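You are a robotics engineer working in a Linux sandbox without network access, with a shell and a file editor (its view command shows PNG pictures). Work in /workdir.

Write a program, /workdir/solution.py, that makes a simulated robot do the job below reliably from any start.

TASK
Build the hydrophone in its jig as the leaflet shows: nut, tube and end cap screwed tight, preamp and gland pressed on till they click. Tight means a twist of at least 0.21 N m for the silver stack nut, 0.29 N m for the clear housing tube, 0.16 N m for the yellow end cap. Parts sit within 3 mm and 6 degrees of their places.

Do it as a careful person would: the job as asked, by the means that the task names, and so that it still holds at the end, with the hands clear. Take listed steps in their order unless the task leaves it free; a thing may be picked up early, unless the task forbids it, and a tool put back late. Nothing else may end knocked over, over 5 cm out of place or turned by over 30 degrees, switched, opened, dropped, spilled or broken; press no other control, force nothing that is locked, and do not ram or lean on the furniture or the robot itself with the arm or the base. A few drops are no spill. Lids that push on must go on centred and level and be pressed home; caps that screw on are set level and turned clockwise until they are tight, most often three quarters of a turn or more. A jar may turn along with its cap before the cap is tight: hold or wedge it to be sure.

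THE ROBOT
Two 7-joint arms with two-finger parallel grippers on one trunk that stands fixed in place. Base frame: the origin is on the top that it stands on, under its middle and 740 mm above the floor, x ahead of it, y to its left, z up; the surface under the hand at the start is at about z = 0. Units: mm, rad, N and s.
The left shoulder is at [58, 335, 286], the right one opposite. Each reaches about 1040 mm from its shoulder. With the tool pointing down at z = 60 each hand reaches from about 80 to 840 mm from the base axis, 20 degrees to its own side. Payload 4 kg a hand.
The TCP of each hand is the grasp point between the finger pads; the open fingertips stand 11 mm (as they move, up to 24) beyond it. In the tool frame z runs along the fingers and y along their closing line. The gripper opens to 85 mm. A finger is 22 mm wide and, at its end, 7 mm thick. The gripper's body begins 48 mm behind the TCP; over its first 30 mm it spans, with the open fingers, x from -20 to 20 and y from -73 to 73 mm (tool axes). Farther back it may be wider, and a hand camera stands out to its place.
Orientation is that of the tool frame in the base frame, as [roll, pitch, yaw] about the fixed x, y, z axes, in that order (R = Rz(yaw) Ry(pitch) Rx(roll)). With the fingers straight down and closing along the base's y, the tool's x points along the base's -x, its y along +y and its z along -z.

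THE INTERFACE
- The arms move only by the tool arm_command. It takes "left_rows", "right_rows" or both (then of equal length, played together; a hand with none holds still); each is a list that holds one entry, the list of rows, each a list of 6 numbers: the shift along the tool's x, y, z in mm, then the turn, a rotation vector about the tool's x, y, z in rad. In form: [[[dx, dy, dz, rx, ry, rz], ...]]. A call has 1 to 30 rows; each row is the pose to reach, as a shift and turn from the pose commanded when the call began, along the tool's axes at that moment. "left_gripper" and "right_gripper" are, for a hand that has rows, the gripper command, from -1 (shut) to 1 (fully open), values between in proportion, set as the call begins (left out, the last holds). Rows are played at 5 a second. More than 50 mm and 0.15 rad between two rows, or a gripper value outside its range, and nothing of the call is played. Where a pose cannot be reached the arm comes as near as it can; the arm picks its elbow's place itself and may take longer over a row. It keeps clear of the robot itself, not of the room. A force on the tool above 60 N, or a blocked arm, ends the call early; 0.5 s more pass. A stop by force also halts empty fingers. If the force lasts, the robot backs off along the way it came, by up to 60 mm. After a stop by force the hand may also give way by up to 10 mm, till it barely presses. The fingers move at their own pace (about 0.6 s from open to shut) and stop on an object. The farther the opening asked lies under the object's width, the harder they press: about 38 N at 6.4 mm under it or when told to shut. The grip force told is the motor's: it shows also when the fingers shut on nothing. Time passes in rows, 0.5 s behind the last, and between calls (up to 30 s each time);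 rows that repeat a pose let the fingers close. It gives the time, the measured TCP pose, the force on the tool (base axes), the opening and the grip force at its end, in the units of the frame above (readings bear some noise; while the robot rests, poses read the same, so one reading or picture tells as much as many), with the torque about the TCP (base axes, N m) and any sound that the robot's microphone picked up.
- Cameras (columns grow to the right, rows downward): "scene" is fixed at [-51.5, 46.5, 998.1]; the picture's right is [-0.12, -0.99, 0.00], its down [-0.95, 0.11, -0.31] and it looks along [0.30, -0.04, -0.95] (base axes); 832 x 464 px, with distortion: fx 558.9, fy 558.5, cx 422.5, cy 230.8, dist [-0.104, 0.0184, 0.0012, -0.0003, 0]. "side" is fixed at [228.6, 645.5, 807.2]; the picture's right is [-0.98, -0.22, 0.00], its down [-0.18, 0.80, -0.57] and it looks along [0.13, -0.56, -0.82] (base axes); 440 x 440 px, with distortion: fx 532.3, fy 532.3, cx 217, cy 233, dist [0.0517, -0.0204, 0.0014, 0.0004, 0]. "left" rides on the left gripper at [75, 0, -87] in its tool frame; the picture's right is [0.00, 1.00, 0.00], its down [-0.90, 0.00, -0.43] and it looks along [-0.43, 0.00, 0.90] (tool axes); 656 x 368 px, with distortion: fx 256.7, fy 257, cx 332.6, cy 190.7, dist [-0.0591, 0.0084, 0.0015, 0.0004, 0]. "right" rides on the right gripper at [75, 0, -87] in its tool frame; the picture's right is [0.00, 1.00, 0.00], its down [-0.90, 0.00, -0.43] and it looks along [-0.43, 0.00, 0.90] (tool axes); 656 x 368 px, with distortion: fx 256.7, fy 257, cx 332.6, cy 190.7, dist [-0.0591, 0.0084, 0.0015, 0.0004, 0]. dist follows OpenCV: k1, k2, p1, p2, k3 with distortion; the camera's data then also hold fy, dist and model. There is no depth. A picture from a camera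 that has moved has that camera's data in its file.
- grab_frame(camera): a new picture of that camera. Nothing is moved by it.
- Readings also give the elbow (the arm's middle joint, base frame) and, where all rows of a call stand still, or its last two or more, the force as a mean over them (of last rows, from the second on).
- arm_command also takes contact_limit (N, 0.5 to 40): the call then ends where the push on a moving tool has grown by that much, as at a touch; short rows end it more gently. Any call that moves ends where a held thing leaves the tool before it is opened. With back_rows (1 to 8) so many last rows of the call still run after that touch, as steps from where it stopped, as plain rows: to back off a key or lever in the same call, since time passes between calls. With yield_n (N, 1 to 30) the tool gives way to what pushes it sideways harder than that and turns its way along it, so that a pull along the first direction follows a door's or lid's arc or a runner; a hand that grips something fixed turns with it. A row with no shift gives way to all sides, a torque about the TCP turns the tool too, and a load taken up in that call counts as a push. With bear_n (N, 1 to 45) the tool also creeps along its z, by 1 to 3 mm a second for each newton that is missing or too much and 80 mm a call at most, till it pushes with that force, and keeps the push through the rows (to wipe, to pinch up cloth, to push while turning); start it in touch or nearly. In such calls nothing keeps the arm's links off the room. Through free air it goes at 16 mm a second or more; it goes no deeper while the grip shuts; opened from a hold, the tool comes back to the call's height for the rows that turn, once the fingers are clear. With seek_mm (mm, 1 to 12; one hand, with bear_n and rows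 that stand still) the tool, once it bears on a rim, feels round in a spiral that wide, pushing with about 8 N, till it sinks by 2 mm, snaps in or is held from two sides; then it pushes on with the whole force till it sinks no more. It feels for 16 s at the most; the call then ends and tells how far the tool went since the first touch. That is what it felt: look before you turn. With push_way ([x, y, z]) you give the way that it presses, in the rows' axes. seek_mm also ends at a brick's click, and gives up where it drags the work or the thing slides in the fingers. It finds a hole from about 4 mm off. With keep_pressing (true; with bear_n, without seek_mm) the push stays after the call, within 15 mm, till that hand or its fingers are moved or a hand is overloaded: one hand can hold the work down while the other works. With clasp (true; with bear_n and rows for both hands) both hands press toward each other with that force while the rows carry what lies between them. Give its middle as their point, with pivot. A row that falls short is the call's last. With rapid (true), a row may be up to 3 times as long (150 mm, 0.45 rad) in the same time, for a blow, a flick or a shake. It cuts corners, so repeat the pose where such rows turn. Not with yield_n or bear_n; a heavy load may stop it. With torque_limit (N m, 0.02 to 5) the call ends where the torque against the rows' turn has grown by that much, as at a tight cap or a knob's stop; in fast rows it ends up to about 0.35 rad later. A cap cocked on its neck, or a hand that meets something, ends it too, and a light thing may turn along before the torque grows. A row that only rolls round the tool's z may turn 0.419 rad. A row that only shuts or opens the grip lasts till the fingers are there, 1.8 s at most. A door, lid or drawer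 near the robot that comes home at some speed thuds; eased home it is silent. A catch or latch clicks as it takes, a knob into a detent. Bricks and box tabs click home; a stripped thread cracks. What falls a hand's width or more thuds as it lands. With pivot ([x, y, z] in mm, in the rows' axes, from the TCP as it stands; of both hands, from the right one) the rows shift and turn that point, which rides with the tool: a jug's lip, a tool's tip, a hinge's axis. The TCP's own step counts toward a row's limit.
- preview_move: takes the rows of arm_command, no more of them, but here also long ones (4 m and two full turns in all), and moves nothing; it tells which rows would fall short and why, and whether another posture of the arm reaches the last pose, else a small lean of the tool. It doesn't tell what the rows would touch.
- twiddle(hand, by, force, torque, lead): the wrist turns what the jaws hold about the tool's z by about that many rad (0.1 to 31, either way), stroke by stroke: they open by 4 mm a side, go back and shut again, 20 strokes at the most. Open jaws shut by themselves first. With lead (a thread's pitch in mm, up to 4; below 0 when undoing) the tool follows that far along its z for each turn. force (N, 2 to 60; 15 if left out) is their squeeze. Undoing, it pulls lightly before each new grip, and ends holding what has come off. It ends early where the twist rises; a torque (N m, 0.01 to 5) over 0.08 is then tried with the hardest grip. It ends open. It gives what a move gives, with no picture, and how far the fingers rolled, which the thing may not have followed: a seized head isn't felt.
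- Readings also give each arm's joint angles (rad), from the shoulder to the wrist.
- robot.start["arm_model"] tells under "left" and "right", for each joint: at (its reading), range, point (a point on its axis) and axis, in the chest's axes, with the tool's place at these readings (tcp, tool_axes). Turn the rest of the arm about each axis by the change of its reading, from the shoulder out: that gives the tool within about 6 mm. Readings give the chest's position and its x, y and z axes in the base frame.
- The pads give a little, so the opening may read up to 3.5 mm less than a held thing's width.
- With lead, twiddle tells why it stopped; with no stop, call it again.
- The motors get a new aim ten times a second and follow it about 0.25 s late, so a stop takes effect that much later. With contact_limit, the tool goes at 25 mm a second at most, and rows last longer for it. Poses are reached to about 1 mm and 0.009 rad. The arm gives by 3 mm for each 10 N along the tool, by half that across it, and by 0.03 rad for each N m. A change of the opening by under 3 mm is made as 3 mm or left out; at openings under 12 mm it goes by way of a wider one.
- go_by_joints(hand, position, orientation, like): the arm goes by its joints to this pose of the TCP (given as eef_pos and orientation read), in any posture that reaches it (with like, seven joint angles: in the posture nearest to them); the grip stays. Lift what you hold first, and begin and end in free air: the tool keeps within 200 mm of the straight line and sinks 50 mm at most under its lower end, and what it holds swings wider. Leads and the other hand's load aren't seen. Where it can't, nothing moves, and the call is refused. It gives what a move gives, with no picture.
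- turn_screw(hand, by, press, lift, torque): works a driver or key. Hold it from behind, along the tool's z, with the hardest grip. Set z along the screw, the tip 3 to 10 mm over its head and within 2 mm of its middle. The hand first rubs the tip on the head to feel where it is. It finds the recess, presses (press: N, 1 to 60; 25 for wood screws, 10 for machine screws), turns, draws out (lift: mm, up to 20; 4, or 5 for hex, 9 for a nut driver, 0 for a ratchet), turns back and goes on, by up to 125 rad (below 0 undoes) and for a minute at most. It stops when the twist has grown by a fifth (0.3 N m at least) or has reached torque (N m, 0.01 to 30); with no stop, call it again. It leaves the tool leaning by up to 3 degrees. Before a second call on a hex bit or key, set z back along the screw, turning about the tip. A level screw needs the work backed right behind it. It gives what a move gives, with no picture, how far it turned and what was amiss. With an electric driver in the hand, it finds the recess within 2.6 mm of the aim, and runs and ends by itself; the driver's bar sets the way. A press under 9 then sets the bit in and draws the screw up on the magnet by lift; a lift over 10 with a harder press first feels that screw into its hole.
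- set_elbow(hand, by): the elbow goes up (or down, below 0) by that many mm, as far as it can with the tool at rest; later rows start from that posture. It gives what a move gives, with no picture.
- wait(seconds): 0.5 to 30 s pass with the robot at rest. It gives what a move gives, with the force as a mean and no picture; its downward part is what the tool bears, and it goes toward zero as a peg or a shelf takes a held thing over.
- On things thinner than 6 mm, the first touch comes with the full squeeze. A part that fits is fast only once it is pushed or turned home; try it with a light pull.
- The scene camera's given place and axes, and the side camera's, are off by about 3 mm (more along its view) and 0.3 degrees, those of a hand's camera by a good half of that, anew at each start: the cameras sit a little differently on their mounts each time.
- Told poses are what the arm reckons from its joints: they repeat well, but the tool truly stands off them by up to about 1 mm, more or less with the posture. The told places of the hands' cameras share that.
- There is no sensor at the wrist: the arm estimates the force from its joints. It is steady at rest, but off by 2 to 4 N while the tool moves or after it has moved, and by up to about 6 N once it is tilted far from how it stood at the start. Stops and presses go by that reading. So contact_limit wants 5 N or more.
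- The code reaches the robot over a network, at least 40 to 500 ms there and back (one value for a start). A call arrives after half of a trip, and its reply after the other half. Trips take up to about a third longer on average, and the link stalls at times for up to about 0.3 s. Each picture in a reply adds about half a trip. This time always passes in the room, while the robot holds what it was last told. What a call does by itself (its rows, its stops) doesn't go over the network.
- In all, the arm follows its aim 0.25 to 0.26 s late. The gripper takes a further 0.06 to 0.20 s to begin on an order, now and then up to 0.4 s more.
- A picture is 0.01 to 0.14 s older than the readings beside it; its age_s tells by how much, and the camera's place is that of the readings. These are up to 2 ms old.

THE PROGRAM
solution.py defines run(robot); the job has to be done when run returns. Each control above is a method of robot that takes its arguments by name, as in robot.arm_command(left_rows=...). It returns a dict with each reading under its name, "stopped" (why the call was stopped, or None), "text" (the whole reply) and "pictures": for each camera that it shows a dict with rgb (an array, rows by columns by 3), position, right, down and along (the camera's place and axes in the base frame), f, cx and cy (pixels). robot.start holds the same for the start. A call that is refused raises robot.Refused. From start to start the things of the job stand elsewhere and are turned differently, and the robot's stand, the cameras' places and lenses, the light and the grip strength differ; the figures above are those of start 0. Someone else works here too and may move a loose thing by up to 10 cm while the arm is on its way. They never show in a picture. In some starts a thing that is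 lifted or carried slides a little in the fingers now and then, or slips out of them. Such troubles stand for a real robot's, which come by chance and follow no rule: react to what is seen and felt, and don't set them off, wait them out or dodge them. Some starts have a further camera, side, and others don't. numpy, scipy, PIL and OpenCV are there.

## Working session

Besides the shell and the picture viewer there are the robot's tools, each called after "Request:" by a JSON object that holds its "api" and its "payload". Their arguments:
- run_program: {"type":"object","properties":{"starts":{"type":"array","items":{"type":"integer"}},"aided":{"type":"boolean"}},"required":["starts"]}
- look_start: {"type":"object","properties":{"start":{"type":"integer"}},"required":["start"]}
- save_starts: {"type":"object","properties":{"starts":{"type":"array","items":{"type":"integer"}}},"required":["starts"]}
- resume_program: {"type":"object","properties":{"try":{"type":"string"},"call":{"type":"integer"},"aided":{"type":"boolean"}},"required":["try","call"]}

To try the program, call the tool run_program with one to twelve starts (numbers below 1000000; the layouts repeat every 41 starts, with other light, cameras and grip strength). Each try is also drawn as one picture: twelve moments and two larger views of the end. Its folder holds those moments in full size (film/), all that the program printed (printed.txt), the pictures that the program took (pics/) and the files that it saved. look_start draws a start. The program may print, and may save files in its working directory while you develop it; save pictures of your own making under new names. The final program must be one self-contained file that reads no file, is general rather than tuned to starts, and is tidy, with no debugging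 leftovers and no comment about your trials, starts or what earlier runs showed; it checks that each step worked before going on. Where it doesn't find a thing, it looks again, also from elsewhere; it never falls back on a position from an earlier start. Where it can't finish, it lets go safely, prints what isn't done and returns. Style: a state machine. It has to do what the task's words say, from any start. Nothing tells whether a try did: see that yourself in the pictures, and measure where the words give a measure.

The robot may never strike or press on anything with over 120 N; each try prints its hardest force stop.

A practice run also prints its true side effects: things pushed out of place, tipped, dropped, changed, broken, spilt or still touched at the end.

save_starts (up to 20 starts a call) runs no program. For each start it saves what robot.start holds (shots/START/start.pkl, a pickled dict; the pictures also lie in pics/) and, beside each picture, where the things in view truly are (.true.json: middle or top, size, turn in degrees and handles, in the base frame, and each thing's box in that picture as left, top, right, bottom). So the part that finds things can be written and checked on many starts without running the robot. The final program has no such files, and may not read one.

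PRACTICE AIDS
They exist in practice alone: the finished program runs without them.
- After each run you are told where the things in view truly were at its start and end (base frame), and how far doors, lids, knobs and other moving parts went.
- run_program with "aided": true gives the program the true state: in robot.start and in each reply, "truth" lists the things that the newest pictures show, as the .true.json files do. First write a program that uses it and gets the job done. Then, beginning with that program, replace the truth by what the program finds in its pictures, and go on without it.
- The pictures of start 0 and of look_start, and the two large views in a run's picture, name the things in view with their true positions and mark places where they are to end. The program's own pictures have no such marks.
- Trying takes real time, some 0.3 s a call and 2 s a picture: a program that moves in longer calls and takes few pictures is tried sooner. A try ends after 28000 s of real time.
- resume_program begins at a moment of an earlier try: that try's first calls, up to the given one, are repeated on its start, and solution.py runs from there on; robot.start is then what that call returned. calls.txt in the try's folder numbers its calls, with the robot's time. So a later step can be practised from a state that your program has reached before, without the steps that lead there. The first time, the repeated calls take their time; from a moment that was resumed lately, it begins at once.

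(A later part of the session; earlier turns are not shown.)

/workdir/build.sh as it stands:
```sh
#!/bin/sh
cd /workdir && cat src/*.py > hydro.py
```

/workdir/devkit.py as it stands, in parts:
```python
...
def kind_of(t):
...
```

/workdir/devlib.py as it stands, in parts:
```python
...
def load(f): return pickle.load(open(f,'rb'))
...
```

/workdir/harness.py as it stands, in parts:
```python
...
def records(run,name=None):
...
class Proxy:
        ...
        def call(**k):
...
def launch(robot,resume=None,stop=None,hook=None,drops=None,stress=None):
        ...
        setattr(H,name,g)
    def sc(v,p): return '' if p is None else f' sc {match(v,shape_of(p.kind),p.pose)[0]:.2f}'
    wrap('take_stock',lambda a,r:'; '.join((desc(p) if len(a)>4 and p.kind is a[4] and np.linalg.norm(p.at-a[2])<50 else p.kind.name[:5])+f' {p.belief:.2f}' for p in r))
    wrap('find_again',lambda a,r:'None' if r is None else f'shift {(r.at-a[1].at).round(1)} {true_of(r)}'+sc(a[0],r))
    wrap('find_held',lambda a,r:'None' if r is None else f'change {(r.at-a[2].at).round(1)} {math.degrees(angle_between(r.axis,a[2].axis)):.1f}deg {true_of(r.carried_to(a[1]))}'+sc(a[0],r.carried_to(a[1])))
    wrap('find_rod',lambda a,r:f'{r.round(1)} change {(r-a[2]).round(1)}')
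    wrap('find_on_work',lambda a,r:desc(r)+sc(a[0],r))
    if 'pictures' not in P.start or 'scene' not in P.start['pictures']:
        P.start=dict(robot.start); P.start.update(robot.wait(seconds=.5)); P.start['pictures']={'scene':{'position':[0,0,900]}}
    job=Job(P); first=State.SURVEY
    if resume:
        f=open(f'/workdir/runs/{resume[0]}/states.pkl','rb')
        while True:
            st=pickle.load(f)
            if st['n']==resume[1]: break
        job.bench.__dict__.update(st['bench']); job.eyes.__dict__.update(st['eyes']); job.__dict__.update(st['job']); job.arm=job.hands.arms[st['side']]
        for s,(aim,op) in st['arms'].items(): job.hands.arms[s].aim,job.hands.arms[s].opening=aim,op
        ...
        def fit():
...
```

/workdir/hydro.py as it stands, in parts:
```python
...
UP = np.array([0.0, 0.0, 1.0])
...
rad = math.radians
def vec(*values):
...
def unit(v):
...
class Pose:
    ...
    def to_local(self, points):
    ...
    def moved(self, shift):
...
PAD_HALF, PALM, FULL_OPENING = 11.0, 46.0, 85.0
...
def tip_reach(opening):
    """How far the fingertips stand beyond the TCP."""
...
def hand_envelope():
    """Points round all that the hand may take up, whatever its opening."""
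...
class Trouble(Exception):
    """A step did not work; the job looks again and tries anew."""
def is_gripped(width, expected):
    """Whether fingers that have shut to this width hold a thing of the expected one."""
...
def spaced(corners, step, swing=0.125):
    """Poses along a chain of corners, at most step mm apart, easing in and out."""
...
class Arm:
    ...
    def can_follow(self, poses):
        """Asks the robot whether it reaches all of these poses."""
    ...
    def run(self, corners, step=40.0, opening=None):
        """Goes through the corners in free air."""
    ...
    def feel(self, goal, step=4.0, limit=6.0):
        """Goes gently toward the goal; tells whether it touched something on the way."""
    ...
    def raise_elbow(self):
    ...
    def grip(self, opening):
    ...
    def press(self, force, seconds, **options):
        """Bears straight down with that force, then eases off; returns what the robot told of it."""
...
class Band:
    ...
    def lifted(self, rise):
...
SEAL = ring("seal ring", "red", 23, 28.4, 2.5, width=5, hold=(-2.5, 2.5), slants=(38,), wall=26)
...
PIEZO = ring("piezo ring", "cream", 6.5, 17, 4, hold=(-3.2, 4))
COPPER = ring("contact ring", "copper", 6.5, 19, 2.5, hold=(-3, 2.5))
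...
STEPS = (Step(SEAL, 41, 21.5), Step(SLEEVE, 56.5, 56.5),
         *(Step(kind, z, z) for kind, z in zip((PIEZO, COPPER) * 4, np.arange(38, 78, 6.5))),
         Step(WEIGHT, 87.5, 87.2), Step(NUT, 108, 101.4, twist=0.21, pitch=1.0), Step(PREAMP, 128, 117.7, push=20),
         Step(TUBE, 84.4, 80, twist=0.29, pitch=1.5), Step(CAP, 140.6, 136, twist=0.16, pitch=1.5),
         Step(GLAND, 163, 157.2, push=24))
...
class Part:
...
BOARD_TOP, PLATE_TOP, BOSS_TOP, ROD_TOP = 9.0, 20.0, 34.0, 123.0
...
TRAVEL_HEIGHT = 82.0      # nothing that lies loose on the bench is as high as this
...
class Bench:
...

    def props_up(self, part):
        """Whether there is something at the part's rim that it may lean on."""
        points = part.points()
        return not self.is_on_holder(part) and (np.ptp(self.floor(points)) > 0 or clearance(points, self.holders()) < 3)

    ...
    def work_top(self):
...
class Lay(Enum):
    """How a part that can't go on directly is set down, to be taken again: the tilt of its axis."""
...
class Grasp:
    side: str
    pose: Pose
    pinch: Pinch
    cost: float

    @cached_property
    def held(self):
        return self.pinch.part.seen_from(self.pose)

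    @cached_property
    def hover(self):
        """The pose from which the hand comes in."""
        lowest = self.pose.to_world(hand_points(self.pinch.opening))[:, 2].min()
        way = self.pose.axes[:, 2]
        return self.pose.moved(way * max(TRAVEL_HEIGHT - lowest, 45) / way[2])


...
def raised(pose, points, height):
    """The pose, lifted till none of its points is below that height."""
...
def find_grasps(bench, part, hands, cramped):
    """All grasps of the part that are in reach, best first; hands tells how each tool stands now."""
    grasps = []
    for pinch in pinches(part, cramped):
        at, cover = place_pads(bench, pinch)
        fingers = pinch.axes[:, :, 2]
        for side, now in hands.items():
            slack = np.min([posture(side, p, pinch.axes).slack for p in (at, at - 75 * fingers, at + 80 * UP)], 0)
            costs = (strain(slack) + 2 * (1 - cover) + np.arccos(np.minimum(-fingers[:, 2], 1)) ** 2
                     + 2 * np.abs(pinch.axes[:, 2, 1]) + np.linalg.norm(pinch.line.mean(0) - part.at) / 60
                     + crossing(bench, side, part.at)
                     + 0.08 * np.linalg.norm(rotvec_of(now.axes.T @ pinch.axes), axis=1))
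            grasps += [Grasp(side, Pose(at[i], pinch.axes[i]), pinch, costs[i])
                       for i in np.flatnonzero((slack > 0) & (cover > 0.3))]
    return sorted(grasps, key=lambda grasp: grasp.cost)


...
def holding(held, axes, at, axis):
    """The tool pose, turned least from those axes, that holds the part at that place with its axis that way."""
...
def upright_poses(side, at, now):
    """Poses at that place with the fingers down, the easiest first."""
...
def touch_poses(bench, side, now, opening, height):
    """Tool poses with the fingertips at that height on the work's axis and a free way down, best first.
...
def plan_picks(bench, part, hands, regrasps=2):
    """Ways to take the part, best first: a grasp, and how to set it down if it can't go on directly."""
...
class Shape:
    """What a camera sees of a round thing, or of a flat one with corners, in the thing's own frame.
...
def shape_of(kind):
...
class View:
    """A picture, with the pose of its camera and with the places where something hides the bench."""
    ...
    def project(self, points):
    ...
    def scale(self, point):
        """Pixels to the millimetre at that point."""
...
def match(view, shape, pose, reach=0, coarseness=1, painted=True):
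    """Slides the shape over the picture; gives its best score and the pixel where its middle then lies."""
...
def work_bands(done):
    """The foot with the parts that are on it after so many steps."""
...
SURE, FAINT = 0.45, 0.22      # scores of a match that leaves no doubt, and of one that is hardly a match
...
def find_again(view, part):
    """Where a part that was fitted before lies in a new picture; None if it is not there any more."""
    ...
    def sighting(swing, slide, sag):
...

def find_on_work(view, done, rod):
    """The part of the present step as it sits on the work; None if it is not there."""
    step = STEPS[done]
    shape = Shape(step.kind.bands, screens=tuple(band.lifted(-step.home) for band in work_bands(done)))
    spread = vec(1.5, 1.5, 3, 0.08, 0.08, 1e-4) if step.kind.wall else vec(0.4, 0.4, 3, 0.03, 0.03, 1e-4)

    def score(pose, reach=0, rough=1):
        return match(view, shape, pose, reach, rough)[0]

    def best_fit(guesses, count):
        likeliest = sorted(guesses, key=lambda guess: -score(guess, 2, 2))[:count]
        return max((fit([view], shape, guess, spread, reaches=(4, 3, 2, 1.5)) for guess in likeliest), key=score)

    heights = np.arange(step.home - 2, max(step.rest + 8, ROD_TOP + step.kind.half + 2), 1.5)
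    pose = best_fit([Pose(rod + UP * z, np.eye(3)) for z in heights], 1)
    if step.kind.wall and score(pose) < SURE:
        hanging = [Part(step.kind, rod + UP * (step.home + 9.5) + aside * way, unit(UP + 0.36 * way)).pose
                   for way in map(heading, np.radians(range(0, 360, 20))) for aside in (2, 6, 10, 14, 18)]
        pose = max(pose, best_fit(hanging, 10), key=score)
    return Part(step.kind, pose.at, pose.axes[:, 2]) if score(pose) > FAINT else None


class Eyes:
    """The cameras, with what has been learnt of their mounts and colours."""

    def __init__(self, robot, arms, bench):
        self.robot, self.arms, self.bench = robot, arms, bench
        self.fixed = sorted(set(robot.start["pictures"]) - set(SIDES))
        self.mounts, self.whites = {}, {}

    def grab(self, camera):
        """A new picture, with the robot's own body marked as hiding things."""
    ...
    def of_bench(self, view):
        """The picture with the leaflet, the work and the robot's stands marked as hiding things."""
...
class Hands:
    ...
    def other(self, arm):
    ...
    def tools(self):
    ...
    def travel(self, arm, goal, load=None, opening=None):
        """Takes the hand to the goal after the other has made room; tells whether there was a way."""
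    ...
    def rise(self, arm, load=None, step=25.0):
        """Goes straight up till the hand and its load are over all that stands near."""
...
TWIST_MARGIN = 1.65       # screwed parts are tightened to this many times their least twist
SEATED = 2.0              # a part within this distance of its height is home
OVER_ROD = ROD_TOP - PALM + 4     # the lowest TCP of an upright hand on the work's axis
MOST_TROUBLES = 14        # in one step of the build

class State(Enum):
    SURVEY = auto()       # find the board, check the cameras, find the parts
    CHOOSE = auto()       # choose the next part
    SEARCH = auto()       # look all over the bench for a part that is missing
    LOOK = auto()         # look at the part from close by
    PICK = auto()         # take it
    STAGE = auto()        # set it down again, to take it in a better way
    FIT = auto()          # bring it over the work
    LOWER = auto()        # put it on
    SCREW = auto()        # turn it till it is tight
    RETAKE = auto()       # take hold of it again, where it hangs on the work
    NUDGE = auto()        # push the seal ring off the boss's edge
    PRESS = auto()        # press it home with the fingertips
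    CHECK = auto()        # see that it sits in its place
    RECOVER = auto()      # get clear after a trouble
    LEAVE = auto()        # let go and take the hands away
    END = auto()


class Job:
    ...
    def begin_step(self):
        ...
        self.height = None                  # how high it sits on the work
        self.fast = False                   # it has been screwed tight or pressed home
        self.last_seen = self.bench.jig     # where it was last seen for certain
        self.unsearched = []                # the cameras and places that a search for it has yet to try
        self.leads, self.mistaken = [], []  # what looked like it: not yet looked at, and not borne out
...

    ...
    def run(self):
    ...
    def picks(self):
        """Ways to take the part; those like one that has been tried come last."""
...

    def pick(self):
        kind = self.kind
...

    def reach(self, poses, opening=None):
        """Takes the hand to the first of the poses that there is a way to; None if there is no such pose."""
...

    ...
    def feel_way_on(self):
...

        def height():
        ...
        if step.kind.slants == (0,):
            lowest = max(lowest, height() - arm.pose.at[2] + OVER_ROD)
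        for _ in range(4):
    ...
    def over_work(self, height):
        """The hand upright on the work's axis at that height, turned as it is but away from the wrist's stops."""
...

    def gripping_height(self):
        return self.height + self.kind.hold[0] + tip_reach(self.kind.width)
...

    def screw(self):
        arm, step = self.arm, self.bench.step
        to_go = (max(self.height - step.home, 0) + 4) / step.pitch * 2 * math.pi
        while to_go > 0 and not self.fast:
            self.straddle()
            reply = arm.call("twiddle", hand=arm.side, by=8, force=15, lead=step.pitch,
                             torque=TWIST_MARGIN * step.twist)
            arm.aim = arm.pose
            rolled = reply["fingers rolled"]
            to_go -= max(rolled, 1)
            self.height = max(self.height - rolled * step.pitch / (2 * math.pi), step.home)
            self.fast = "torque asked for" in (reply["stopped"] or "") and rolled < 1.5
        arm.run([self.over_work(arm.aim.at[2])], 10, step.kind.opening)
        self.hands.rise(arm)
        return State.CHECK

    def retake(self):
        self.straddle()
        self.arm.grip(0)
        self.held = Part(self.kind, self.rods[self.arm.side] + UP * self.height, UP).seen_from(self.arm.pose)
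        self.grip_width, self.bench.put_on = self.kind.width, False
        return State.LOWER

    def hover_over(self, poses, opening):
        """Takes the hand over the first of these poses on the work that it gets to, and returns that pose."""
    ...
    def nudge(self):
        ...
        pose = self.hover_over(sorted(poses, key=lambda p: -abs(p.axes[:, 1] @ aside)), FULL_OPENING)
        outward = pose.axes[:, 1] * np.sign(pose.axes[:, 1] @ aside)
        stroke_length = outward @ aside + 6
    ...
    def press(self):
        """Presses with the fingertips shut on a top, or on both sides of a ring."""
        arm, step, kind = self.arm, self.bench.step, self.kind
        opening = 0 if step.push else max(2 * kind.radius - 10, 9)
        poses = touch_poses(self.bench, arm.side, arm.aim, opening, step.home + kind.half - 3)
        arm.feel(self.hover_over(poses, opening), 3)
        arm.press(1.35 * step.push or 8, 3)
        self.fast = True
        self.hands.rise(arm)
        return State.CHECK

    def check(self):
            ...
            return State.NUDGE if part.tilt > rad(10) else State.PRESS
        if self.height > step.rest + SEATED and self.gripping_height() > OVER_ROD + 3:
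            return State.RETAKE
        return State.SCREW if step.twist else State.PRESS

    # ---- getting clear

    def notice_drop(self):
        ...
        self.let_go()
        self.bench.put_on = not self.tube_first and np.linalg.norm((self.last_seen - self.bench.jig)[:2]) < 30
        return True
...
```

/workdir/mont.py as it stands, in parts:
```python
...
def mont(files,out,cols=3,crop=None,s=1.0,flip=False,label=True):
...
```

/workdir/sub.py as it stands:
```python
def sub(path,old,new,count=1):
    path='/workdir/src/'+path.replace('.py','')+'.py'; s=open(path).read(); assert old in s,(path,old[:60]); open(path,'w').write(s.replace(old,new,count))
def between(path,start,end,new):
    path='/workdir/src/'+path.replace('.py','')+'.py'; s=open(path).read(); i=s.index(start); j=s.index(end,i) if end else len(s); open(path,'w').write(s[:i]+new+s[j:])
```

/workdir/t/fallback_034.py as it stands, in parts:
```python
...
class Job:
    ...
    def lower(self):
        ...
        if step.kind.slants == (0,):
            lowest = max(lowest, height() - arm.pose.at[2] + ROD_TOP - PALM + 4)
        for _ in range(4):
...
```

View /workdir/v/a.png

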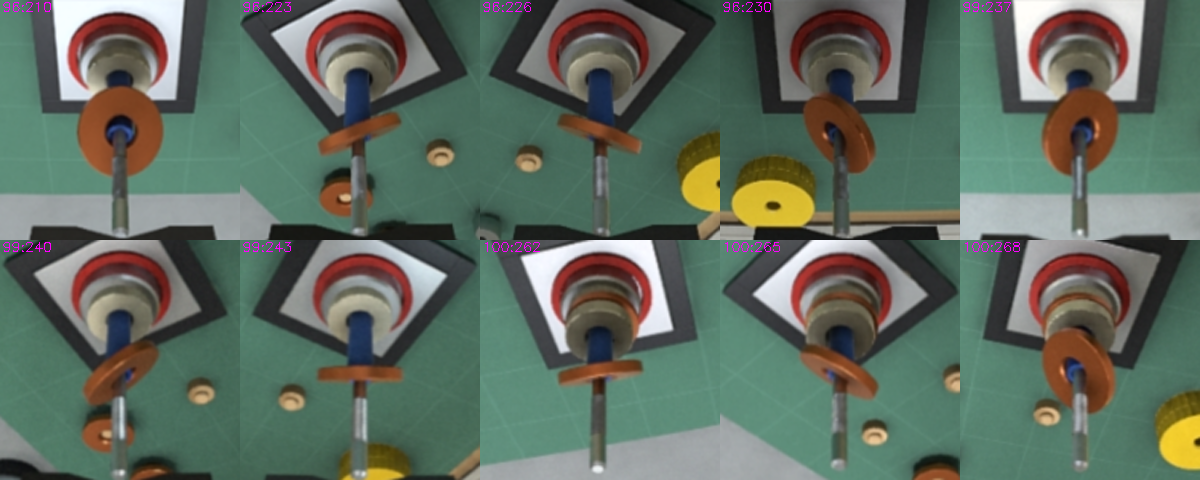

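```bash
cd /workdir && cat > t/ed6.py <<'EOF'
from sub import *
between('h_stock','''def find_on_work(view, done, rod):''','''class Eyes:''','''def askew_poses(kind, rod):
    """How a ring that has fallen over the rod may hang: the seal on the boss, the others on the sleeve's top."""
    if kind is SEAL:
        ways = [(aside, 31, 21) for aside in (2, 6, 10, 14, 18)]
    else:
        ways = [(1, 81, 14), (1, 79, 28), (0.5, 77, 40)] if kind in (PIEZO, COPPER) else []
    return [Part(kind, rod + UP * z + aside * way, unit(UP + math.tan(rad(tilt)) * way)).pose
            for way in map(heading, np.radians(range(0, 360, 20))) for aside, z, tilt in ways]


def find_on_work(view, done, rod):
    """The part of the present step as it sits on the work; None if it is not there."""
    step, kind = STEPS[done], STEPS[done].kind
    shape = Shape(kind.bands, screens=tuple(band.lifted(-step.home) for band in work_bands(done)))

    def best_fit(model, guesses, count, loose):
        spread = vec(1.5, 1.5, 3, 0.08, 0.08, 1e-4) if loose else vec(0.4, 0.4, 3, 0.03, 0.03, 1e-4)
        likeliest = sorted(guesses, key=lambda guess: -match(view, model, guess, 2, 2)[0])[:count]
        fits = [fit([view], model, guess, spread, reaches=(4, 3, 2, 1.5)) for guess in likeliest]
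        return max(((match(view, model, pose)[0], pose) for pose in fits), key=lambda sighting: sighting[0])

    heights = np.arange(step.home - 2, max(step.rest + 8, ROD_TOP + kind.half + 2), 1.5)
    score, pose = best_fit(shape, [Pose(rod + UP * z, np.eye(3)) for z in heights], 1, kind is SEAL)
    if score < SURE and askew_poses(kind, rod):
        rival_score, rival = best_fit(shape if kind is SEAL else shape_of(kind), askew_poses(kind, rod), 10, True)
        if rival_score > max(score + 0.1, 0.35):
            score, pose = rival_score, rival
    return Part(kind, pose.at, pose.axes[:, 2]) if score > FAINT else None


''')
sub('e_plans','''    cost: float

    @cached_property
    def held''','''    cost: float
    free_height: float    # over which nothing stands in the hand's way here

    @cached_property
    def held''')
sub('e_plans','max(TRAVEL_HEIGHT - lowest, 45) / way[2]','max(self.free_height - lowest, 45) / way[2]')
sub('e_plans','''    grasps = []
    for pinch in pinches''','''    grasps, free_height = [], bench.work_top() + 20 if bench.is_on_work(part) else TRAVEL_HEIGHT
    for pinch in pinches''')
sub('e_plans','pinch, costs[i])\n','pinch, costs[i], free_height)\n')
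sub('d_kit','''    def props_up(self, part):''','''    def is_on_work(self, part):
        return np.linalg.norm((part.at - self.jig)[:2]) < 30

    def props_up(self, part):''')
between('j_job','''    def pick(self):''','''    def reach(self, poses''','''    def approach(self, picks):
        """Takes a hand to where it comes in from for the first of the picks that there is a way to."""
        for grasp, self.lay in islice(picks, 12):
            self.arm = arm = self.hands.arms[grasp.side]
            self.tried.append(grasp.pose)
            if self.hands.travel(arm, grasp.hover) and arm.can_follow(spaced([arm.aim, grasp.pose], 20)):
                return grasp
        raise Trouble(f"no hand gets at the {self.kind.name}")

    def take(self, grasp, shift):
        arm, goal = self.arm, grasp.pose.moved(shift)
        arm.run([grasp.hover.moved(shift)], opening=grasp.pinch.opening)
        if arm.feel(goal, 5):
            if np.linalg.norm(arm.pose.at - goal.at) > 3:
                raise Trouble(f"the hand met something on its way to the {self.kind.name}")
            arm.run([arm.aim.moved(UP * 0.7)])
        miss = arm.pose.to_local(goal.at) * vec(1, 0, 1)
        arm.grip(0)
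        if not is_gripped(arm.width, grasp.pinch.width):
            arm.grip(grasp.pinch.opening)
            raise Trouble(f"the fingers did not get the {self.kind.name}")
        self.held, self.grip_width = replace(grasp.held, at=grasp.held.at + miss), arm.width

    def pick(self):
        grasp = self.approach(self.picks())
        found = find_again(self.eyes.of_bench(self.eyes.grab(self.arm.side)), grasp.pinch.part)
        if found is None:
            raise Trouble(f"the {self.kind.name} has moved")
        self.take(grasp, (found.at - grasp.pinch.part.at) * vec(1, 1, 0))
        self.bench.loose.remove(self.part)
        self.hands.rise(self.arm, self.held, 16)
        if self.tube_first:
            self.lay = self.lay or Lay.UPRIGHT
        return State.STAGE if self.lay else State.FIT

    def retake(self):
        """Takes a part that hangs on the work, turns it level, and draws it off."""
        part, seen_on = self.part, self.rods[self.arm.side]
        grasp = self.approach(plan_picks(replace(self.bench, put_on=False), part, self.hands.tools(), regrasps=0))
        rod = self.rods[self.arm.side]
        self.take(grasp, rod - seen_on)
        self.bench.put_on = False
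        self.arm.feel(holding(self.held, self.arm.aim.axes, rod + UP * (part.at[2] + 8), self.held_end()), 2)
        self.hands.rise(self.arm, self.held, 8)
        return State.FIT

'''.replace('self.held_end()','UP'))
between('j_job','''    def gripping_height(self):''','''    def hover_over(self''','''    def screw(self):
        arm, step, kind = self.arm, self.bench.step, self.kind
        if np.linalg.norm((arm.aim.at - self.bench.jig)[:2]) > 10 or arm.aim.axes[2, 2] > -0.95:
            poses = upright_poses(arm.side, self.bench.jig + UP * (self.bench.work_top() + 45), arm.aim)
            if not self.reach(poses[:6], kind.opening):
                raise Trouble("the hand finds no way to the work")
        to_go = (max(self.height - step.home, 0) + 4) / step.pitch * 2 * math.pi
        while to_go > 0 and not self.fast:
            arm.run([self.over_work(self.height + kind.hold[0] + tip_reach(kind.width))], 10, kind.opening)
            arm.raise_elbow()
            reply = arm.call("twiddle", hand=arm.side, by=8, force=15, lead=step.pitch,
                             torque=TWIST_MARGIN * step.twist)
            arm.aim = arm.pose
            rolled = reply["fingers rolled"]
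            to_go -= max(rolled, 1)
            self.height = max(self.height - rolled * step.pitch / (2 * math.pi), step.home)
            self.fast = "torque asked for" in (reply["stopped"] or "") and rolled < 1.5
        arm.run([self.over_work(arm.aim.at[2])], 10, kind.opening)
        self.hands.rise(arm)
        return State.CHECK

''')
between('j_job','''    def hover_over(self''','''        outward = pose.axes''','''    def hover_over(self, opening, height, rank=lambda pose: 0):
        """Takes a hand over the work, to put its fingertips down on the axis at that height; returns that pose."""
        options = [(arm, pose) for arm in (self.arm, self.hands.other(self.arm))
                   for pose in touch_poses(self.bench, arm.side, arm.aim, opening, height)]
        top = max(self.bench.work_top(), self.height + self.kind.half)
        for self.arm, pose in sorted(options, key=lambda option: rank(option[1]))[:12]:
            pose = pose.moved(self.rods[self.arm.side] - self.bench.jig)
            if self.hands.travel(self.arm, raised(pose, hand_envelope(), top + 12), opening=opening):
                return pose
        raise Trouble("no hand finds a way to the work")

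    def nudge(self):
        """Sets a finger on the plate beside the ring's low side, and pushes that to the boss."""
        aside = (self.part.at - self.rods[self.arm.side]) * vec(1, 1, 0)
        pose = self.hover_over(FULL_OPENING, PLATE_TOP - 3, lambda pose: -abs(pose.axes[:, 1] @ self.part.axis))
        arm = self.arm
''')
sub('j_job','np.sign(pose.axes[:, 1] @ aside)','np.sign(pose.axes[:, 1] @ self.part.axis)')
sub('j_job','''        arm, step, kind = self.arm, self.bench.step, self.kind
        opening = 0 if step.push else max(2 * kind.radius - 10, 9)
        poses = touch_poses(self.bench, arm.side, arm.aim, opening, step.home + kind.half - 3)
        arm.feel(self.hover_over(poses, opening), 3)
        arm.press(1.35 * step.push or 8, 3)
        self.fast = True
        self.hands.rise(arm)
''','''        step, kind = self.bench.step, self.kind
        pose = self.hover_over(0 if step.push else max(2 * kind.radius - 10, 9), step.home + kind.half - 3)
        self.arm.feel(pose, 3)
        self.arm.press(1.35 * step.push or 8, 3)
        self.fast = True
        self.hands.rise(self.arm)
''')
sub('j_job','''        if self.height > step.rest + SEATED and self.gripping_height() > OVER_ROD + 3:
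            return State.RETAKE''','''        if self.height > max(step.rest + SEATED, 66) or part.tilt > rad(10):
            return State.RETAKE''')
sub('j_job','''        self.bench.put_on = not self.tube_first and np.linalg.norm((self.last_seen - self.bench.jig)[:2]) < 30''','''        self.bench.put_on = not self.tube_first and self.bench.is_on_work(self.part)''')
sub('j_job','''    RETAKE = auto()       # take hold of it again, where it hangs on the work
''','')
sub('j_job','''    STAGE = auto() ''','''    RETAKE = auto()       # take it off the work, where it hangs
    STAGE = auto() ''')
sub('j_job','''OVER_ROD = ROD_TOP - PALM + 4     # the lowest TCP of an upright hand on the work's axis
''','')
sub('j_job','height() - arm.pose.at[2] + OVER_ROD)','height() - arm.pose.at[2] + ROD_TOP - PALM + 4)')
EOF
python - < t/ed6.py && ./build.sh && cat > t/onwork.py <<'EOF'
from harness import *; import glob
from multiprocessing import Pool
def one(run):
    out=[]; tot=Counter()
    for head,body in records(run,'find_on_work'):
        if head['done']>8 or 'stress' in open(f'runs/{run}/printed.txt').readline(): continue
        view,done,rod=body(); kind=STEPS[done].kind
        T=[t for t in head['truth'] if kind_of(t) is kind and np.linalg.norm(vec(*t['centre'][:2])-rod[:2])<22 and t['centre'][2]>STEPS[done].home-3]
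        p=find_on_work(view,done,rod); t=max(T,key=lambda t:t['centre'][2]) if T else None
        tilt=min(t['tilt'],180-t['tilt']) if t else 0
        ok=(p is None and t is None) or (p is not None and t is not None and np.linalg.norm(p.at-t['centre'])<3 and abs(math.degrees(p.tilt)-tilt)<5)
        tot[('askew' if tilt>5 else 'level',ok)]+=1
        if not ok: out.append(f"{run} {head['n']} {kind.name} true {t and (t['centre'],t['tilt'])} got {p and (p.at.round(1),round(math.degrees(p.tilt)))}")
    return out,tot
runs=sorted(r.split('/')[-2] for r in glob.glob('/workdir/runs/03[126]_*/calls.pkl'))
T=Counter()
with Pool(2) as P:
    for o,t in P.map(one,runs):
        T+=t
        for l in o: print(l)
print(T)
EOF
export OMP_NUM_THREADS=1; python - < t/onwork.py 2>&1 | cut -c1-170
```

```text
032_start47 126 seal ring true ([355.0, 10.0, 22.0], 0) got (array([354.6,   9.1,  25.7]), 5)
036_start96 106 seal ring true ([354.0, -1.0, 32.0], 22) got None
Counter({('level', True): 230, ('askew', True): 26, ('level', np.False_): 1, ('askew', False): 1})
```

```bash
cd /workdir && cat > t/ed7.py <<'EOF'
from sub import *
sub('h_stock','max(score + 0.1, 0.35)','max(score + 0.1, 0.3)')
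between('j_job','''        self.fast = False
        self.troubles += 1
        if self.troubles >= MOST_TROUBLES:''','''    # ---- getting clear''','''        hangs = not self.fast and (self.height > max(step.rest + SEATED, 66) or part.tilt > rad(10))
        self.fast = False
        self.troubles += 1
        if self.troubles >= MOST_TROUBLES:
            raise Trouble(f"the {step.kind.name} is not fast in its place")
        if step.kind is SEAL:
            return State.NUDGE if part.tilt > rad(10) else State.PRESS
        return State.RETAKE if hangs else State.SCREW if step.twist else State.PRESS

''')
EOF
python - < t/ed7.py && ./build.sh && grep -n "INJECT\|take_stock\|SEARCH\|TROUBLE" runs/036_start102/log.txt | tail -22 | cut -c1-150; for s in 97 98 103; do grep ARRIVE runs/036_start$s/log.txt | wc -l; grep -h "take_stock.*stack nut" runs/036_start$s/log.txt | grep -o "tilt [0-9]* err.\{18,24\}[0-9]" | tr '\n' ';' | cut -c1-600; done; cat > t/nutl.py <<'EOF'
from harness import *; from mont import mont; import glob,json
ims=[]; at=vec(483,-14,10)
for f in sorted(glob.glob('runs/036_start102/pics/*.json'))[::-1]:
    if 'true' in f: continue
    d=json.load(open(f)); im=cv2.imread(f[:-5]+'.png')
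    if im is None or 'position' not in d: continue
    d['rgb']=im; v=View(d,Pose(vec(*d['position']),np.column_stack([d[w] for w in('right','down','along')])),1)
    c=v.project(at); 
    if not(20<c[0]<im.shape[1]-20 and 20<c[1]<im.shape[0]-20): continue
    h=int(60*v.scale(at)); im=cv2.resize(cv2.getRectSubPix(im,(2*h,2*h),tuple(map(float,c))),(200,200),interpolation=cv2.INTER_CUBIC)
    cv2.putText(im,f.split('/')[-1][:-5],(2,11),0,.45,(255,0,255),1); ims.append(im)
    if len(ims)==14: break
mont(ims,'v/a.png',7)
EOF
python - < t/nutl.py
```

```text
67:[177 308] TROUBLE the stack nut is not on the work
70:[177 308] SEARCH 0 r cpu 53
72:[187 326]     take_stock seal  0.67; cable 0.40
73:[187 326] TROUBLE the stack nut is not where it was seen
76:[187 326] SEARCH 0 l cpu 57
79:[262 432]     take_stock piezo 0.66; piezo 0.62; piezo 0.62; piezo 0.62; sleev 0.61
80:[262 432] TROUBLE the stack nut is not where it was seen
83:[262 432] SEARCH 0 r cpu 74
85:[338 551]     take_stock 
86:[338 551] TROUBLE the stack nut is not where it was seen
89:[338 551] SEARCH 0 l cpu 93
91:[348 569]     take_stock 
92:[348 569] TROUBLE the stack nut is not where it was seen
95:[348 569] SEARCH 0 l cpu 97
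99:[424 685]     take_stock sleev 0.66; piezo 0.60; piezo 0.59; piezo 0.57; piezo 0.57
100:[424 685] TROUBLE the stack nut is not where it was seen
103:[425 688] SEARCH 0 l cpu 115
107:[436 705]     take_stock sleev 0.66; piezo 0.60; piezo 0.59
108:[436 705] TROUBLE the stack nut is not where it was seen
111:[436 705] SEARCH 0 r cpu 118
113:[446 724]     take_stock 
114:[446 724] TROUBLE the stack nut is not where it was seen
10
tilt 0 err [ 1.1 -0.5 -0.2] 0.63;tilt 0 err [ 0.8  0.1 -0.2] 0.64;tilt 0 err [ 1.3  0.6 -0. ] 0.65;tilt 180 err [-0.3  0.  -0.3] 0.50;tilt 90 err [ 1.   0.4 -1.4] 0.41;tilt 0 err [ 0.6  0.1 -0. ] 0.63;tilt 0 err [ 0.5  0.1 -0. ] 0.60;tilt 0 err [-0.1 -0.5  0.2] 0.64;tilt 0 err [0.1 0.2 0.2] 0.59;tilt 0 err [0.5 0.  0.1] 0.63;tilt 0 err [ 0.4 -0.1  0. ] 0.56;tilt 90 err [0.3 0.3 0.3] 0.43;tilt 0 err [-0.1 -0.1 -0. ] 0.60;tilt 0 err [-0.3 -0.1 -0.1] 0.62;tilt 0 err [0.1 0.4 0.1] 0.62;tilt 0 err [ 0.1  0.9 -0.1] 0.59;
10
tilt 0 err [ 0.  -0.2 -0.1] 0.58;tilt 0 err [ 0.2  0.2 -0.1] 0.56;tilt 180 err [ 0.5 -0.3 -0.1] 0.52;tilt 180 err [ 0.6 -0.4 -0.1] 0.57;tilt 90 err [-0.5  0.3 -0.9] 0.56;tilt 0 err [-0.5  0.2  0. ] 0.58;tilt 180 err [-0.1  0.  -0.2] 0.51;tilt 90 err [-0.1 -0.1 -0.1] 0.41;tilt 0 err [-0.8  0.2 -0.1] 0.63;tilt 0 err [-0.5  0.4 -0.1] 0.61;
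10
tilt 0 err [-0.9 -0.1 -0.1] 0.54;tilt 0 err [-0.7 -0.2 -0.3] 0.63;tilt 180 err [-0.8 -0.1 -0. ] 0.49;tilt 90 err [-0.3 -0.1  0.1] 0.42;tilt 0 err [-0.9 -0.2 -0.3] 0.61;tilt 180 err [-0.1  0.7  0.1] 0.42;tilt 90 err [ 0.1  0.2 -0.3] 0.40;tilt 0 err [-0.6 -0.4 -0.4] 0.59;tilt 180 err [-0.5  0.9  0.1] 0.44;tilt 90 err [-0.4  0.4 -0.5] 0.44;tilt 0 err [-1.   0.6 -0.2] 0.62;tilt 0 err [-0.7  0.6 -0.2] 0.58;tilt 0 err [-0.7  0.6 -0.3] 0.62;tilt 0 err [-0.7  0.4 -0.3] 0.57;tilt 0 err [-0.9 -0.1 -0.2] 0.62;
```

View /workdir/v/a.png

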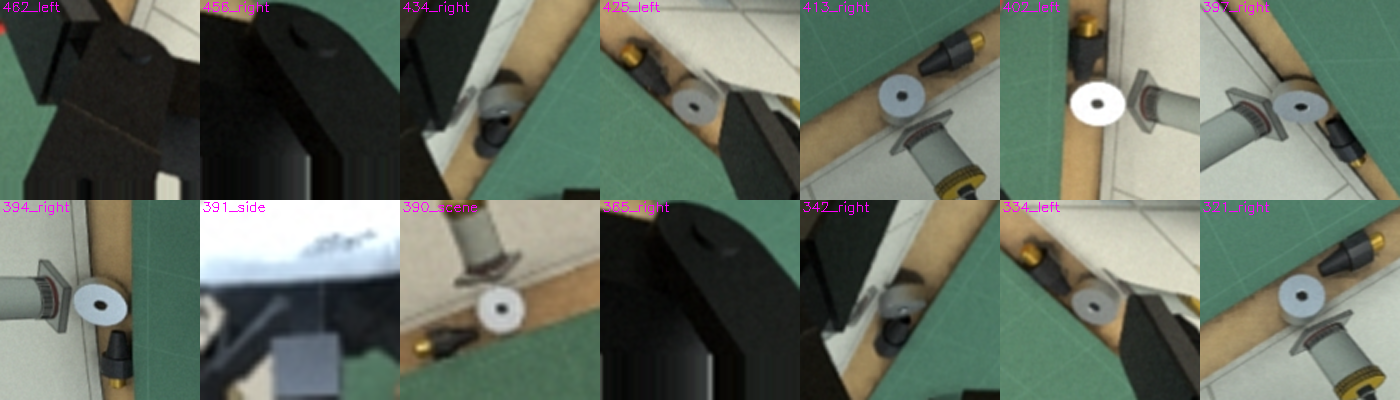

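```bash
cd /workdir && ls && cat solution.py && wc -l src/* && cat build.sh && cat harness.py
```

```text
__pycache__
build.sh
collect.py
colours.pkl
devkit.py
devlib.py
exp.py
gt.pkl
harness.py
hydro.py
lay.py
lg.sh
lgn.sh
mont.py
mounts.pkl
pics
rig.py
runs
shotlib.py
shots
solution.py
src
start0
sub.py
t
v
vis.py
import sys,time
sys.path.insert(0,'/workdir')
from harness import launch,slot,work_drops
T0=time.time()
def run(robot):
    k=slot('slots2')
    if k<4: launch(robot,stress=['nut'],stop=lambda job,name: job.troubles>=9 or job.drops>=10 or time.time()-T0>2400)
    else: launch(robot,hook=work_drops(k,.6,{'seal ring':1,'housing tube':.4}),stop=lambda job,name: job.troubles>=9 or time.time()-T0>4200)
   162 src/a_geometry.py
   134 src/b_body.py
   186 src/c_arm.py
   242 src/d_kit.py
   333 src/e_plans.py
   293 src/f_sight.py
   216 src/g_eyes.py
   182 src/h_stock.py
    73 src/i_hands.py
   466 src/j_job.py
  2287 total
#!/bin/sh
cd /workdir && cat src/*.py > hydro.py
"""dev only: runs hydro.Job with logging"""
import os
os.environ['OMP_NUM_THREADS']=os.environ['OPENBLAS_NUM_THREADS']='1'
import sys,time,pickle,copyreg,traceback,resource
import hydro as H
from hydro import *
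from devkit import kind_of,true_part,KINDS
cv2.setNumThreads(1)
np.set_printoptions(suppress=True,linewidth=200)
KN={k.name:k for k in KINDS.values()}
def _kind(n): return KN[n]
copyreg.pickle(Kind,lambda k:(_kind,(k.name,)))
_init=View.__init__
def init(s,picture,camera,white):
    _init(s,picture,camera,white); s.src=(picture,white)
View.__init__=init
def _view(pic,camera,white,clear):
    pic=dict(pic); pic['rgb']=cv2.imdecode(pic.pop('png'),1); v=View(pic,camera,white)
    v.clear=cv2.imdecode(clear,0).astype(np.float32); return v
def red(v):
    pic=dict(v.src[0]); pic['png']=cv2.imencode('.png',pic.pop('rgb'))[1]
    return _view,(pic,v.camera,v.src[1],cv2.imencode('.png',v.clear.astype(np.uint8))[1])
copyreg.pickle(View,red)
def records(run,name=None):
    f=open(f'/workdir/runs/{run}/calls.pkl','rb')
    while True:
        try: head=pickle.load(f); body=pickle.load(f)
        except EOFError: return
        if name is None or head['name']==name: yield head,(lambda body=body:pickle.loads(body))
class Proxy:
    def __init__(s,robot):
        s.robot=robot; s.start=robot.start; s.Refused=robot.Refused; s.n=0; s.t=robot.start.get('t',0); s.truth=[]; s.where={}; s.log=open('log.txt','w',buffering=1)
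    def say(s,*a): print(f'[{s.n} {s.t:.0f}]',*a,file=s.log)
    def __getattr__(s,name):
        def call(**k):
            try: r=getattr(s.robot,name)(**k)
            except s.Refused as e: s.n+=1; s.say('   REFUSED',name,e); raise
            s.n+=1; s.t=r.get('t',s.t)
            if name=='grab_frame': s.truth=r.get('truth') or []
            for t in r.get('truth') or []:
                if kind_of(t) in (TUBE,GLAND):
                    c=vec(*t['centre']); old=s.where.get(t['name'])
                    hands=[vec(*r.get(a+'_eef_pos',[0,0,0])) for a in SIDES]
                    if old is None or np.linalg.norm(c-old)>1.5:
                        s.where[t['name']]=c
                        if old is not None and min(np.linalg.norm(c-h) for h in hands)>60: s.say('   MOVED',t['name'],old,c,t['tilt'],t['yaw'],'hands',*[h.round() for h in hands])
            side=k.get('hand') or ('left' if 'left_rows' in k else 'right')
            extra=[l for l in r['text'].split('\n') if l and not l.startswith(('left_','right_','chest','t:','stops so','picture','truth'))]
            if name in('twiddle','set_elbow') or r.get('stopped') or 'bear_n' in k or 'heard' in r['text']:
                s.say('     ',name,{a:b for a,b in k.items() if a in('bear_n','seek_mm','by')},'p',r.get(side+'_eef_pos'),'F',r.get(side+'_contact_force'),'Mz',r[side+'_moment'][2],'w',r[side+'_width'],'q7',r[side+'_joint angles'][6],'|',' '.join(extra)[:260])
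            if name in('arm_command','go_by_joints'):
                q=r[side+'_joint angles']; e=vec(*r[side+'_elbow']); off=e-posture(side,vec(*r[side+'_eef_pos']),Rotation.from_euler('xyz',r[side+'_orientation']).as_matrix()).elbow
                if name=='go_by_joints' or np.linalg.norm(off)>190 or max(abs(q[0]),abs(q[2]))>1.9: s.say('      ELBOW',name,side,e.round(),'off',off.round(),'q',np.round(q,1))
            if name=='preview_move' and 'fall short' in r['text']: s.say('      preview:',r['text'][:150].replace('\n',' '))
            return r
        return call
def launch(robot,resume=None,stop=None,hook=None,drops=None,stress=None):
    P=Proxy(robot); t0=time.time(); out=open('calls.pkl','wb'); states=open('states.pkl','wb')
    def true_of(p):
        c=[t for t in P.truth if kind_of(t) is p.kind]
        if not c: return ''
        t=min(c,key=lambda t:np.linalg.norm(t['centre']-p.at)); return f"true {t['centre']} tilt {t['tilt']} err {(p.at-t['centre']).round(1)}"
    def desc(p): return 'None' if p is None else f'{p.kind.name} {p.at.round(1)} ax {p.axis.round(2)} {true_of(p)}'
    def wrap(name,show):
        f=getattr(H,name)
        def g(*a):
            body=pickle.dumps(a) if name!='take_stock' or len(a[1])<3 else pickle.dumps(None)
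            r=f(*a); pickle.dump(dict(name=name,n=P.n,truth=P.truth,done=job.bench.done),out); pickle.dump(body,out); out.flush(); P.say('   ',name,show(a,r)); return r
        setattr(H,name,g)
    def sc(v,p): return '' if p is None else f' sc {match(v,shape_of(p.kind),p.pose)[0]:.2f}'
    wrap('take_stock',lambda a,r:'; '.join((desc(p) if len(a)>4 and p.kind is a[4] and np.linalg.norm(p.at-a[2])<50 else p.kind.name[:5])+f' {p.belief:.2f}' for p in r))
    wrap('find_again',lambda a,r:'None' if r is None else f'shift {(r.at-a[1].at).round(1)} {true_of(r)}'+sc(a[0],r))
    wrap('find_held',lambda a,r:'None' if r is None else f'change {(r.at-a[2].at).round(1)} {math.degrees(angle_between(r.axis,a[2].axis)):.1f}deg {true_of(r.carried_to(a[1]))}'+sc(a[0],r.carried_to(a[1])))
    wrap('find_rod',lambda a,r:f'{r.round(1)} change {(r-a[2]).round(1)}')
    wrap('find_on_work',lambda a,r:desc(r)+sc(a[0],r))
    if 'pictures' not in P.start or 'scene' not in P.start['pictures']:
        P.start=dict(robot.start); P.start.update(robot.wait(seconds=.5)); P.start['pictures']={'scene':{'position':[0,0,900]}}
    job=Job(P); first=State.SURVEY
    if resume:
        f=open(f'/workdir/runs/{resume[0]}/states.pkl','rb')
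        while True:
            st=pickle.load(f)
            if st['n']==resume[1]: break
        job.bench.__dict__.update(st['bench']); job.eyes.__dict__.update(st['eyes']); job.__dict__.update(st['job']); job.arm=job.hands.arms[st['side']]
        for s,(aim,op) in st['arms'].items(): job.hands.arms[s].aim,job.hands.arms[s].opening=aim,op
        first=State[st['state']]; P.n=resume[1]
    count=Counter(); now=[None]
    if drops:
        rng=np.random.default_rng(int(abs(robot.start['pictures']['scene']['position'][0])*10)+drops.get('seed',0)); play=Arm.play; plan={}
        def slipping(arm,poses,opening=None,**o):
            key=(job.bench.done,job.tube_first)
            if job.held is not None and arm is job.arm and opening is None and not o and len(poses)>=4:
                if key not in plan: plan[key]=rng.choice(['lift','carry']) if rng.random()<drops.get(job.kind.name,drops['p']) else None
                if plan[key]==('lift' if now[0]=='PICK' else 'carry'):
                    plan[key]=None; k=min(len(poses)-1,int(rng.integers(2,6)) if now[0]=='PICK' else int(rng.integers(1,len(poses))))
                    play(arm,poses[:k]); play(arm,poses[k:k+3],job.grip_width+14); arm.grip(0)
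                    P.say('INJECT',job.kind.name,now[0],arm.pose.at.round()); raise Trouble('injected drop of '+job.kind.name)
            return play(arm,poses,opening,**o)
        Arm.play=slipping
    if stress:
        k=0
        while True:
            try: os.mkdir(f'/workdir/t/slots/{k}'); break
            except FileExistsError: k+=1
        kind=next(v for v in KN.values() if stress[k%len(stress)] in v.name); first_step=next(s for s in H.STEPS if s.kind is kind)
        H.STEPS=(first_step,)+tuple(s for s in H.STEPS if s is not first_step); job.tube_first=False
        rng=np.random.default_rng(k+int(time.time())%1000); play=Arm.play; todo=[None]; job.drops=0; print('stress',kind.name)
        def drop(arm,where):
            arm.grip(0); P.say('INJECT',job.kind.name,where,arm.pose.at.round(),'after troubles',job.troubles); job.drops+=1; job.troubles=0; job.tried=[]; job.mistaken=[]; todo[0]=None; raise Trouble('injected drop')
        def slipping(arm,poses,opening=None,**o):
            if todo[0] and job.held is not None and arm is job.arm and opening is None and not o and len(poses)>=3:
                k=int(rng.integers(1,len(poses))) if todo[0]=='carry' else 1
                play(arm,poses[:k]); play(arm,poses[k:k+3],job.grip_width+14); drop(arm,todo[0])
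            return play(arm,poses,opening,**o)
        Arm.play=slipping; real_fit=job.fit
        def lower():
            job.arm.grip(job.grip_width+14); drop(job.arm,'work')
        job.lower=lower
        def fit():
            job.see_held(); todo[0]=rng.choice(['carry','lift']); P.say('ARRIVE',job.drops,[(t['centre'],t['tilt']) for t in P.truth if kind_of(t) is kind][:1])
            return real_fit()
        job.fit=fit
    def state(name,f):
        def g():
            pickle.dump(dict(n=P.n,state=name,bench=job.bench.__dict__,eyes={k:getattr(job.eyes,k) for k in('mounts','whites','fixed')},side=job.arm.side,arms={s:(a.aim,a.opening) for s,a in job.hands.arms.items()},
                job={k:v for k,v in job.__dict__.items() if k not in('bench','hands','eyes','arm') and not callable(v)}),states); states.flush()
            P.say(name,job.bench.done,job.arm.side[0],f'cpu {time.process_time():.0f}'); count[name]+=1; now[0]=name
            if stop and stop(job,name): return State.END
            if hook: hook(job,name,P)
            try: return f()
            except Trouble as e: P.say('TROUBLE',e); raise
            except Exception: P.say('TROUBLE EXC',traceback.format_exc()); raise
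        return g
    for s in State:
        if s is not State.END: setattr(job,s.name.lower(),state(s.name,getattr(job,s.name.lower())))
    if resume: job.survey=lambda:first
    try: job.run()
    except Exception: print(traceback.format_exc()[-900:]); P.say(traceback.format_exc())
    print(f'sim {P.t:.0f} real {time.time()-t0:.0f} cpu {time.process_time():.0f} MB {resource.getrusage(0).ru_maxrss//1024}')
def slot(folder):
    k=0
    while True:
        try: os.mkdir(f'/workdir/t/{folder}/{k}'); return k
        except FileExistsError: k+=1
def work_drops(seed,p=.6,chances={}):
    rng=np.random.default_rng(seed); done=Counter()
    def hook(job,name,P):
        kind=job.kind if job.bench.done<len(H.STEPS) else None
        if name!='LOWER' or done[job.bench.done]: return
        done[job.bench.done]+=1
        if rng.random()>chances.get(kind.name,p): return
        arm=job.arm; z=job.held.carried_to(arm.pose).at[2]
        off=heading(rng.uniform(0,6.3))*(rng.uniform(2,14) if kind is SEAL else rng.uniform(0,2.2))
        down=rng.uniform(0,1)*(max(z-90,0) if kind is SEAL else 10 if kind not in (PIEZO,COPPER) else z-88)
        arm.feel(arm.aim.moved(off-UP*down),3); arm.grip(job.grip_width+14); arm.grip(0)
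        P.say('INJECT',kind.name,'off',off.round(1),'z',round(z-down),'width',arm.width)
    return hook
```

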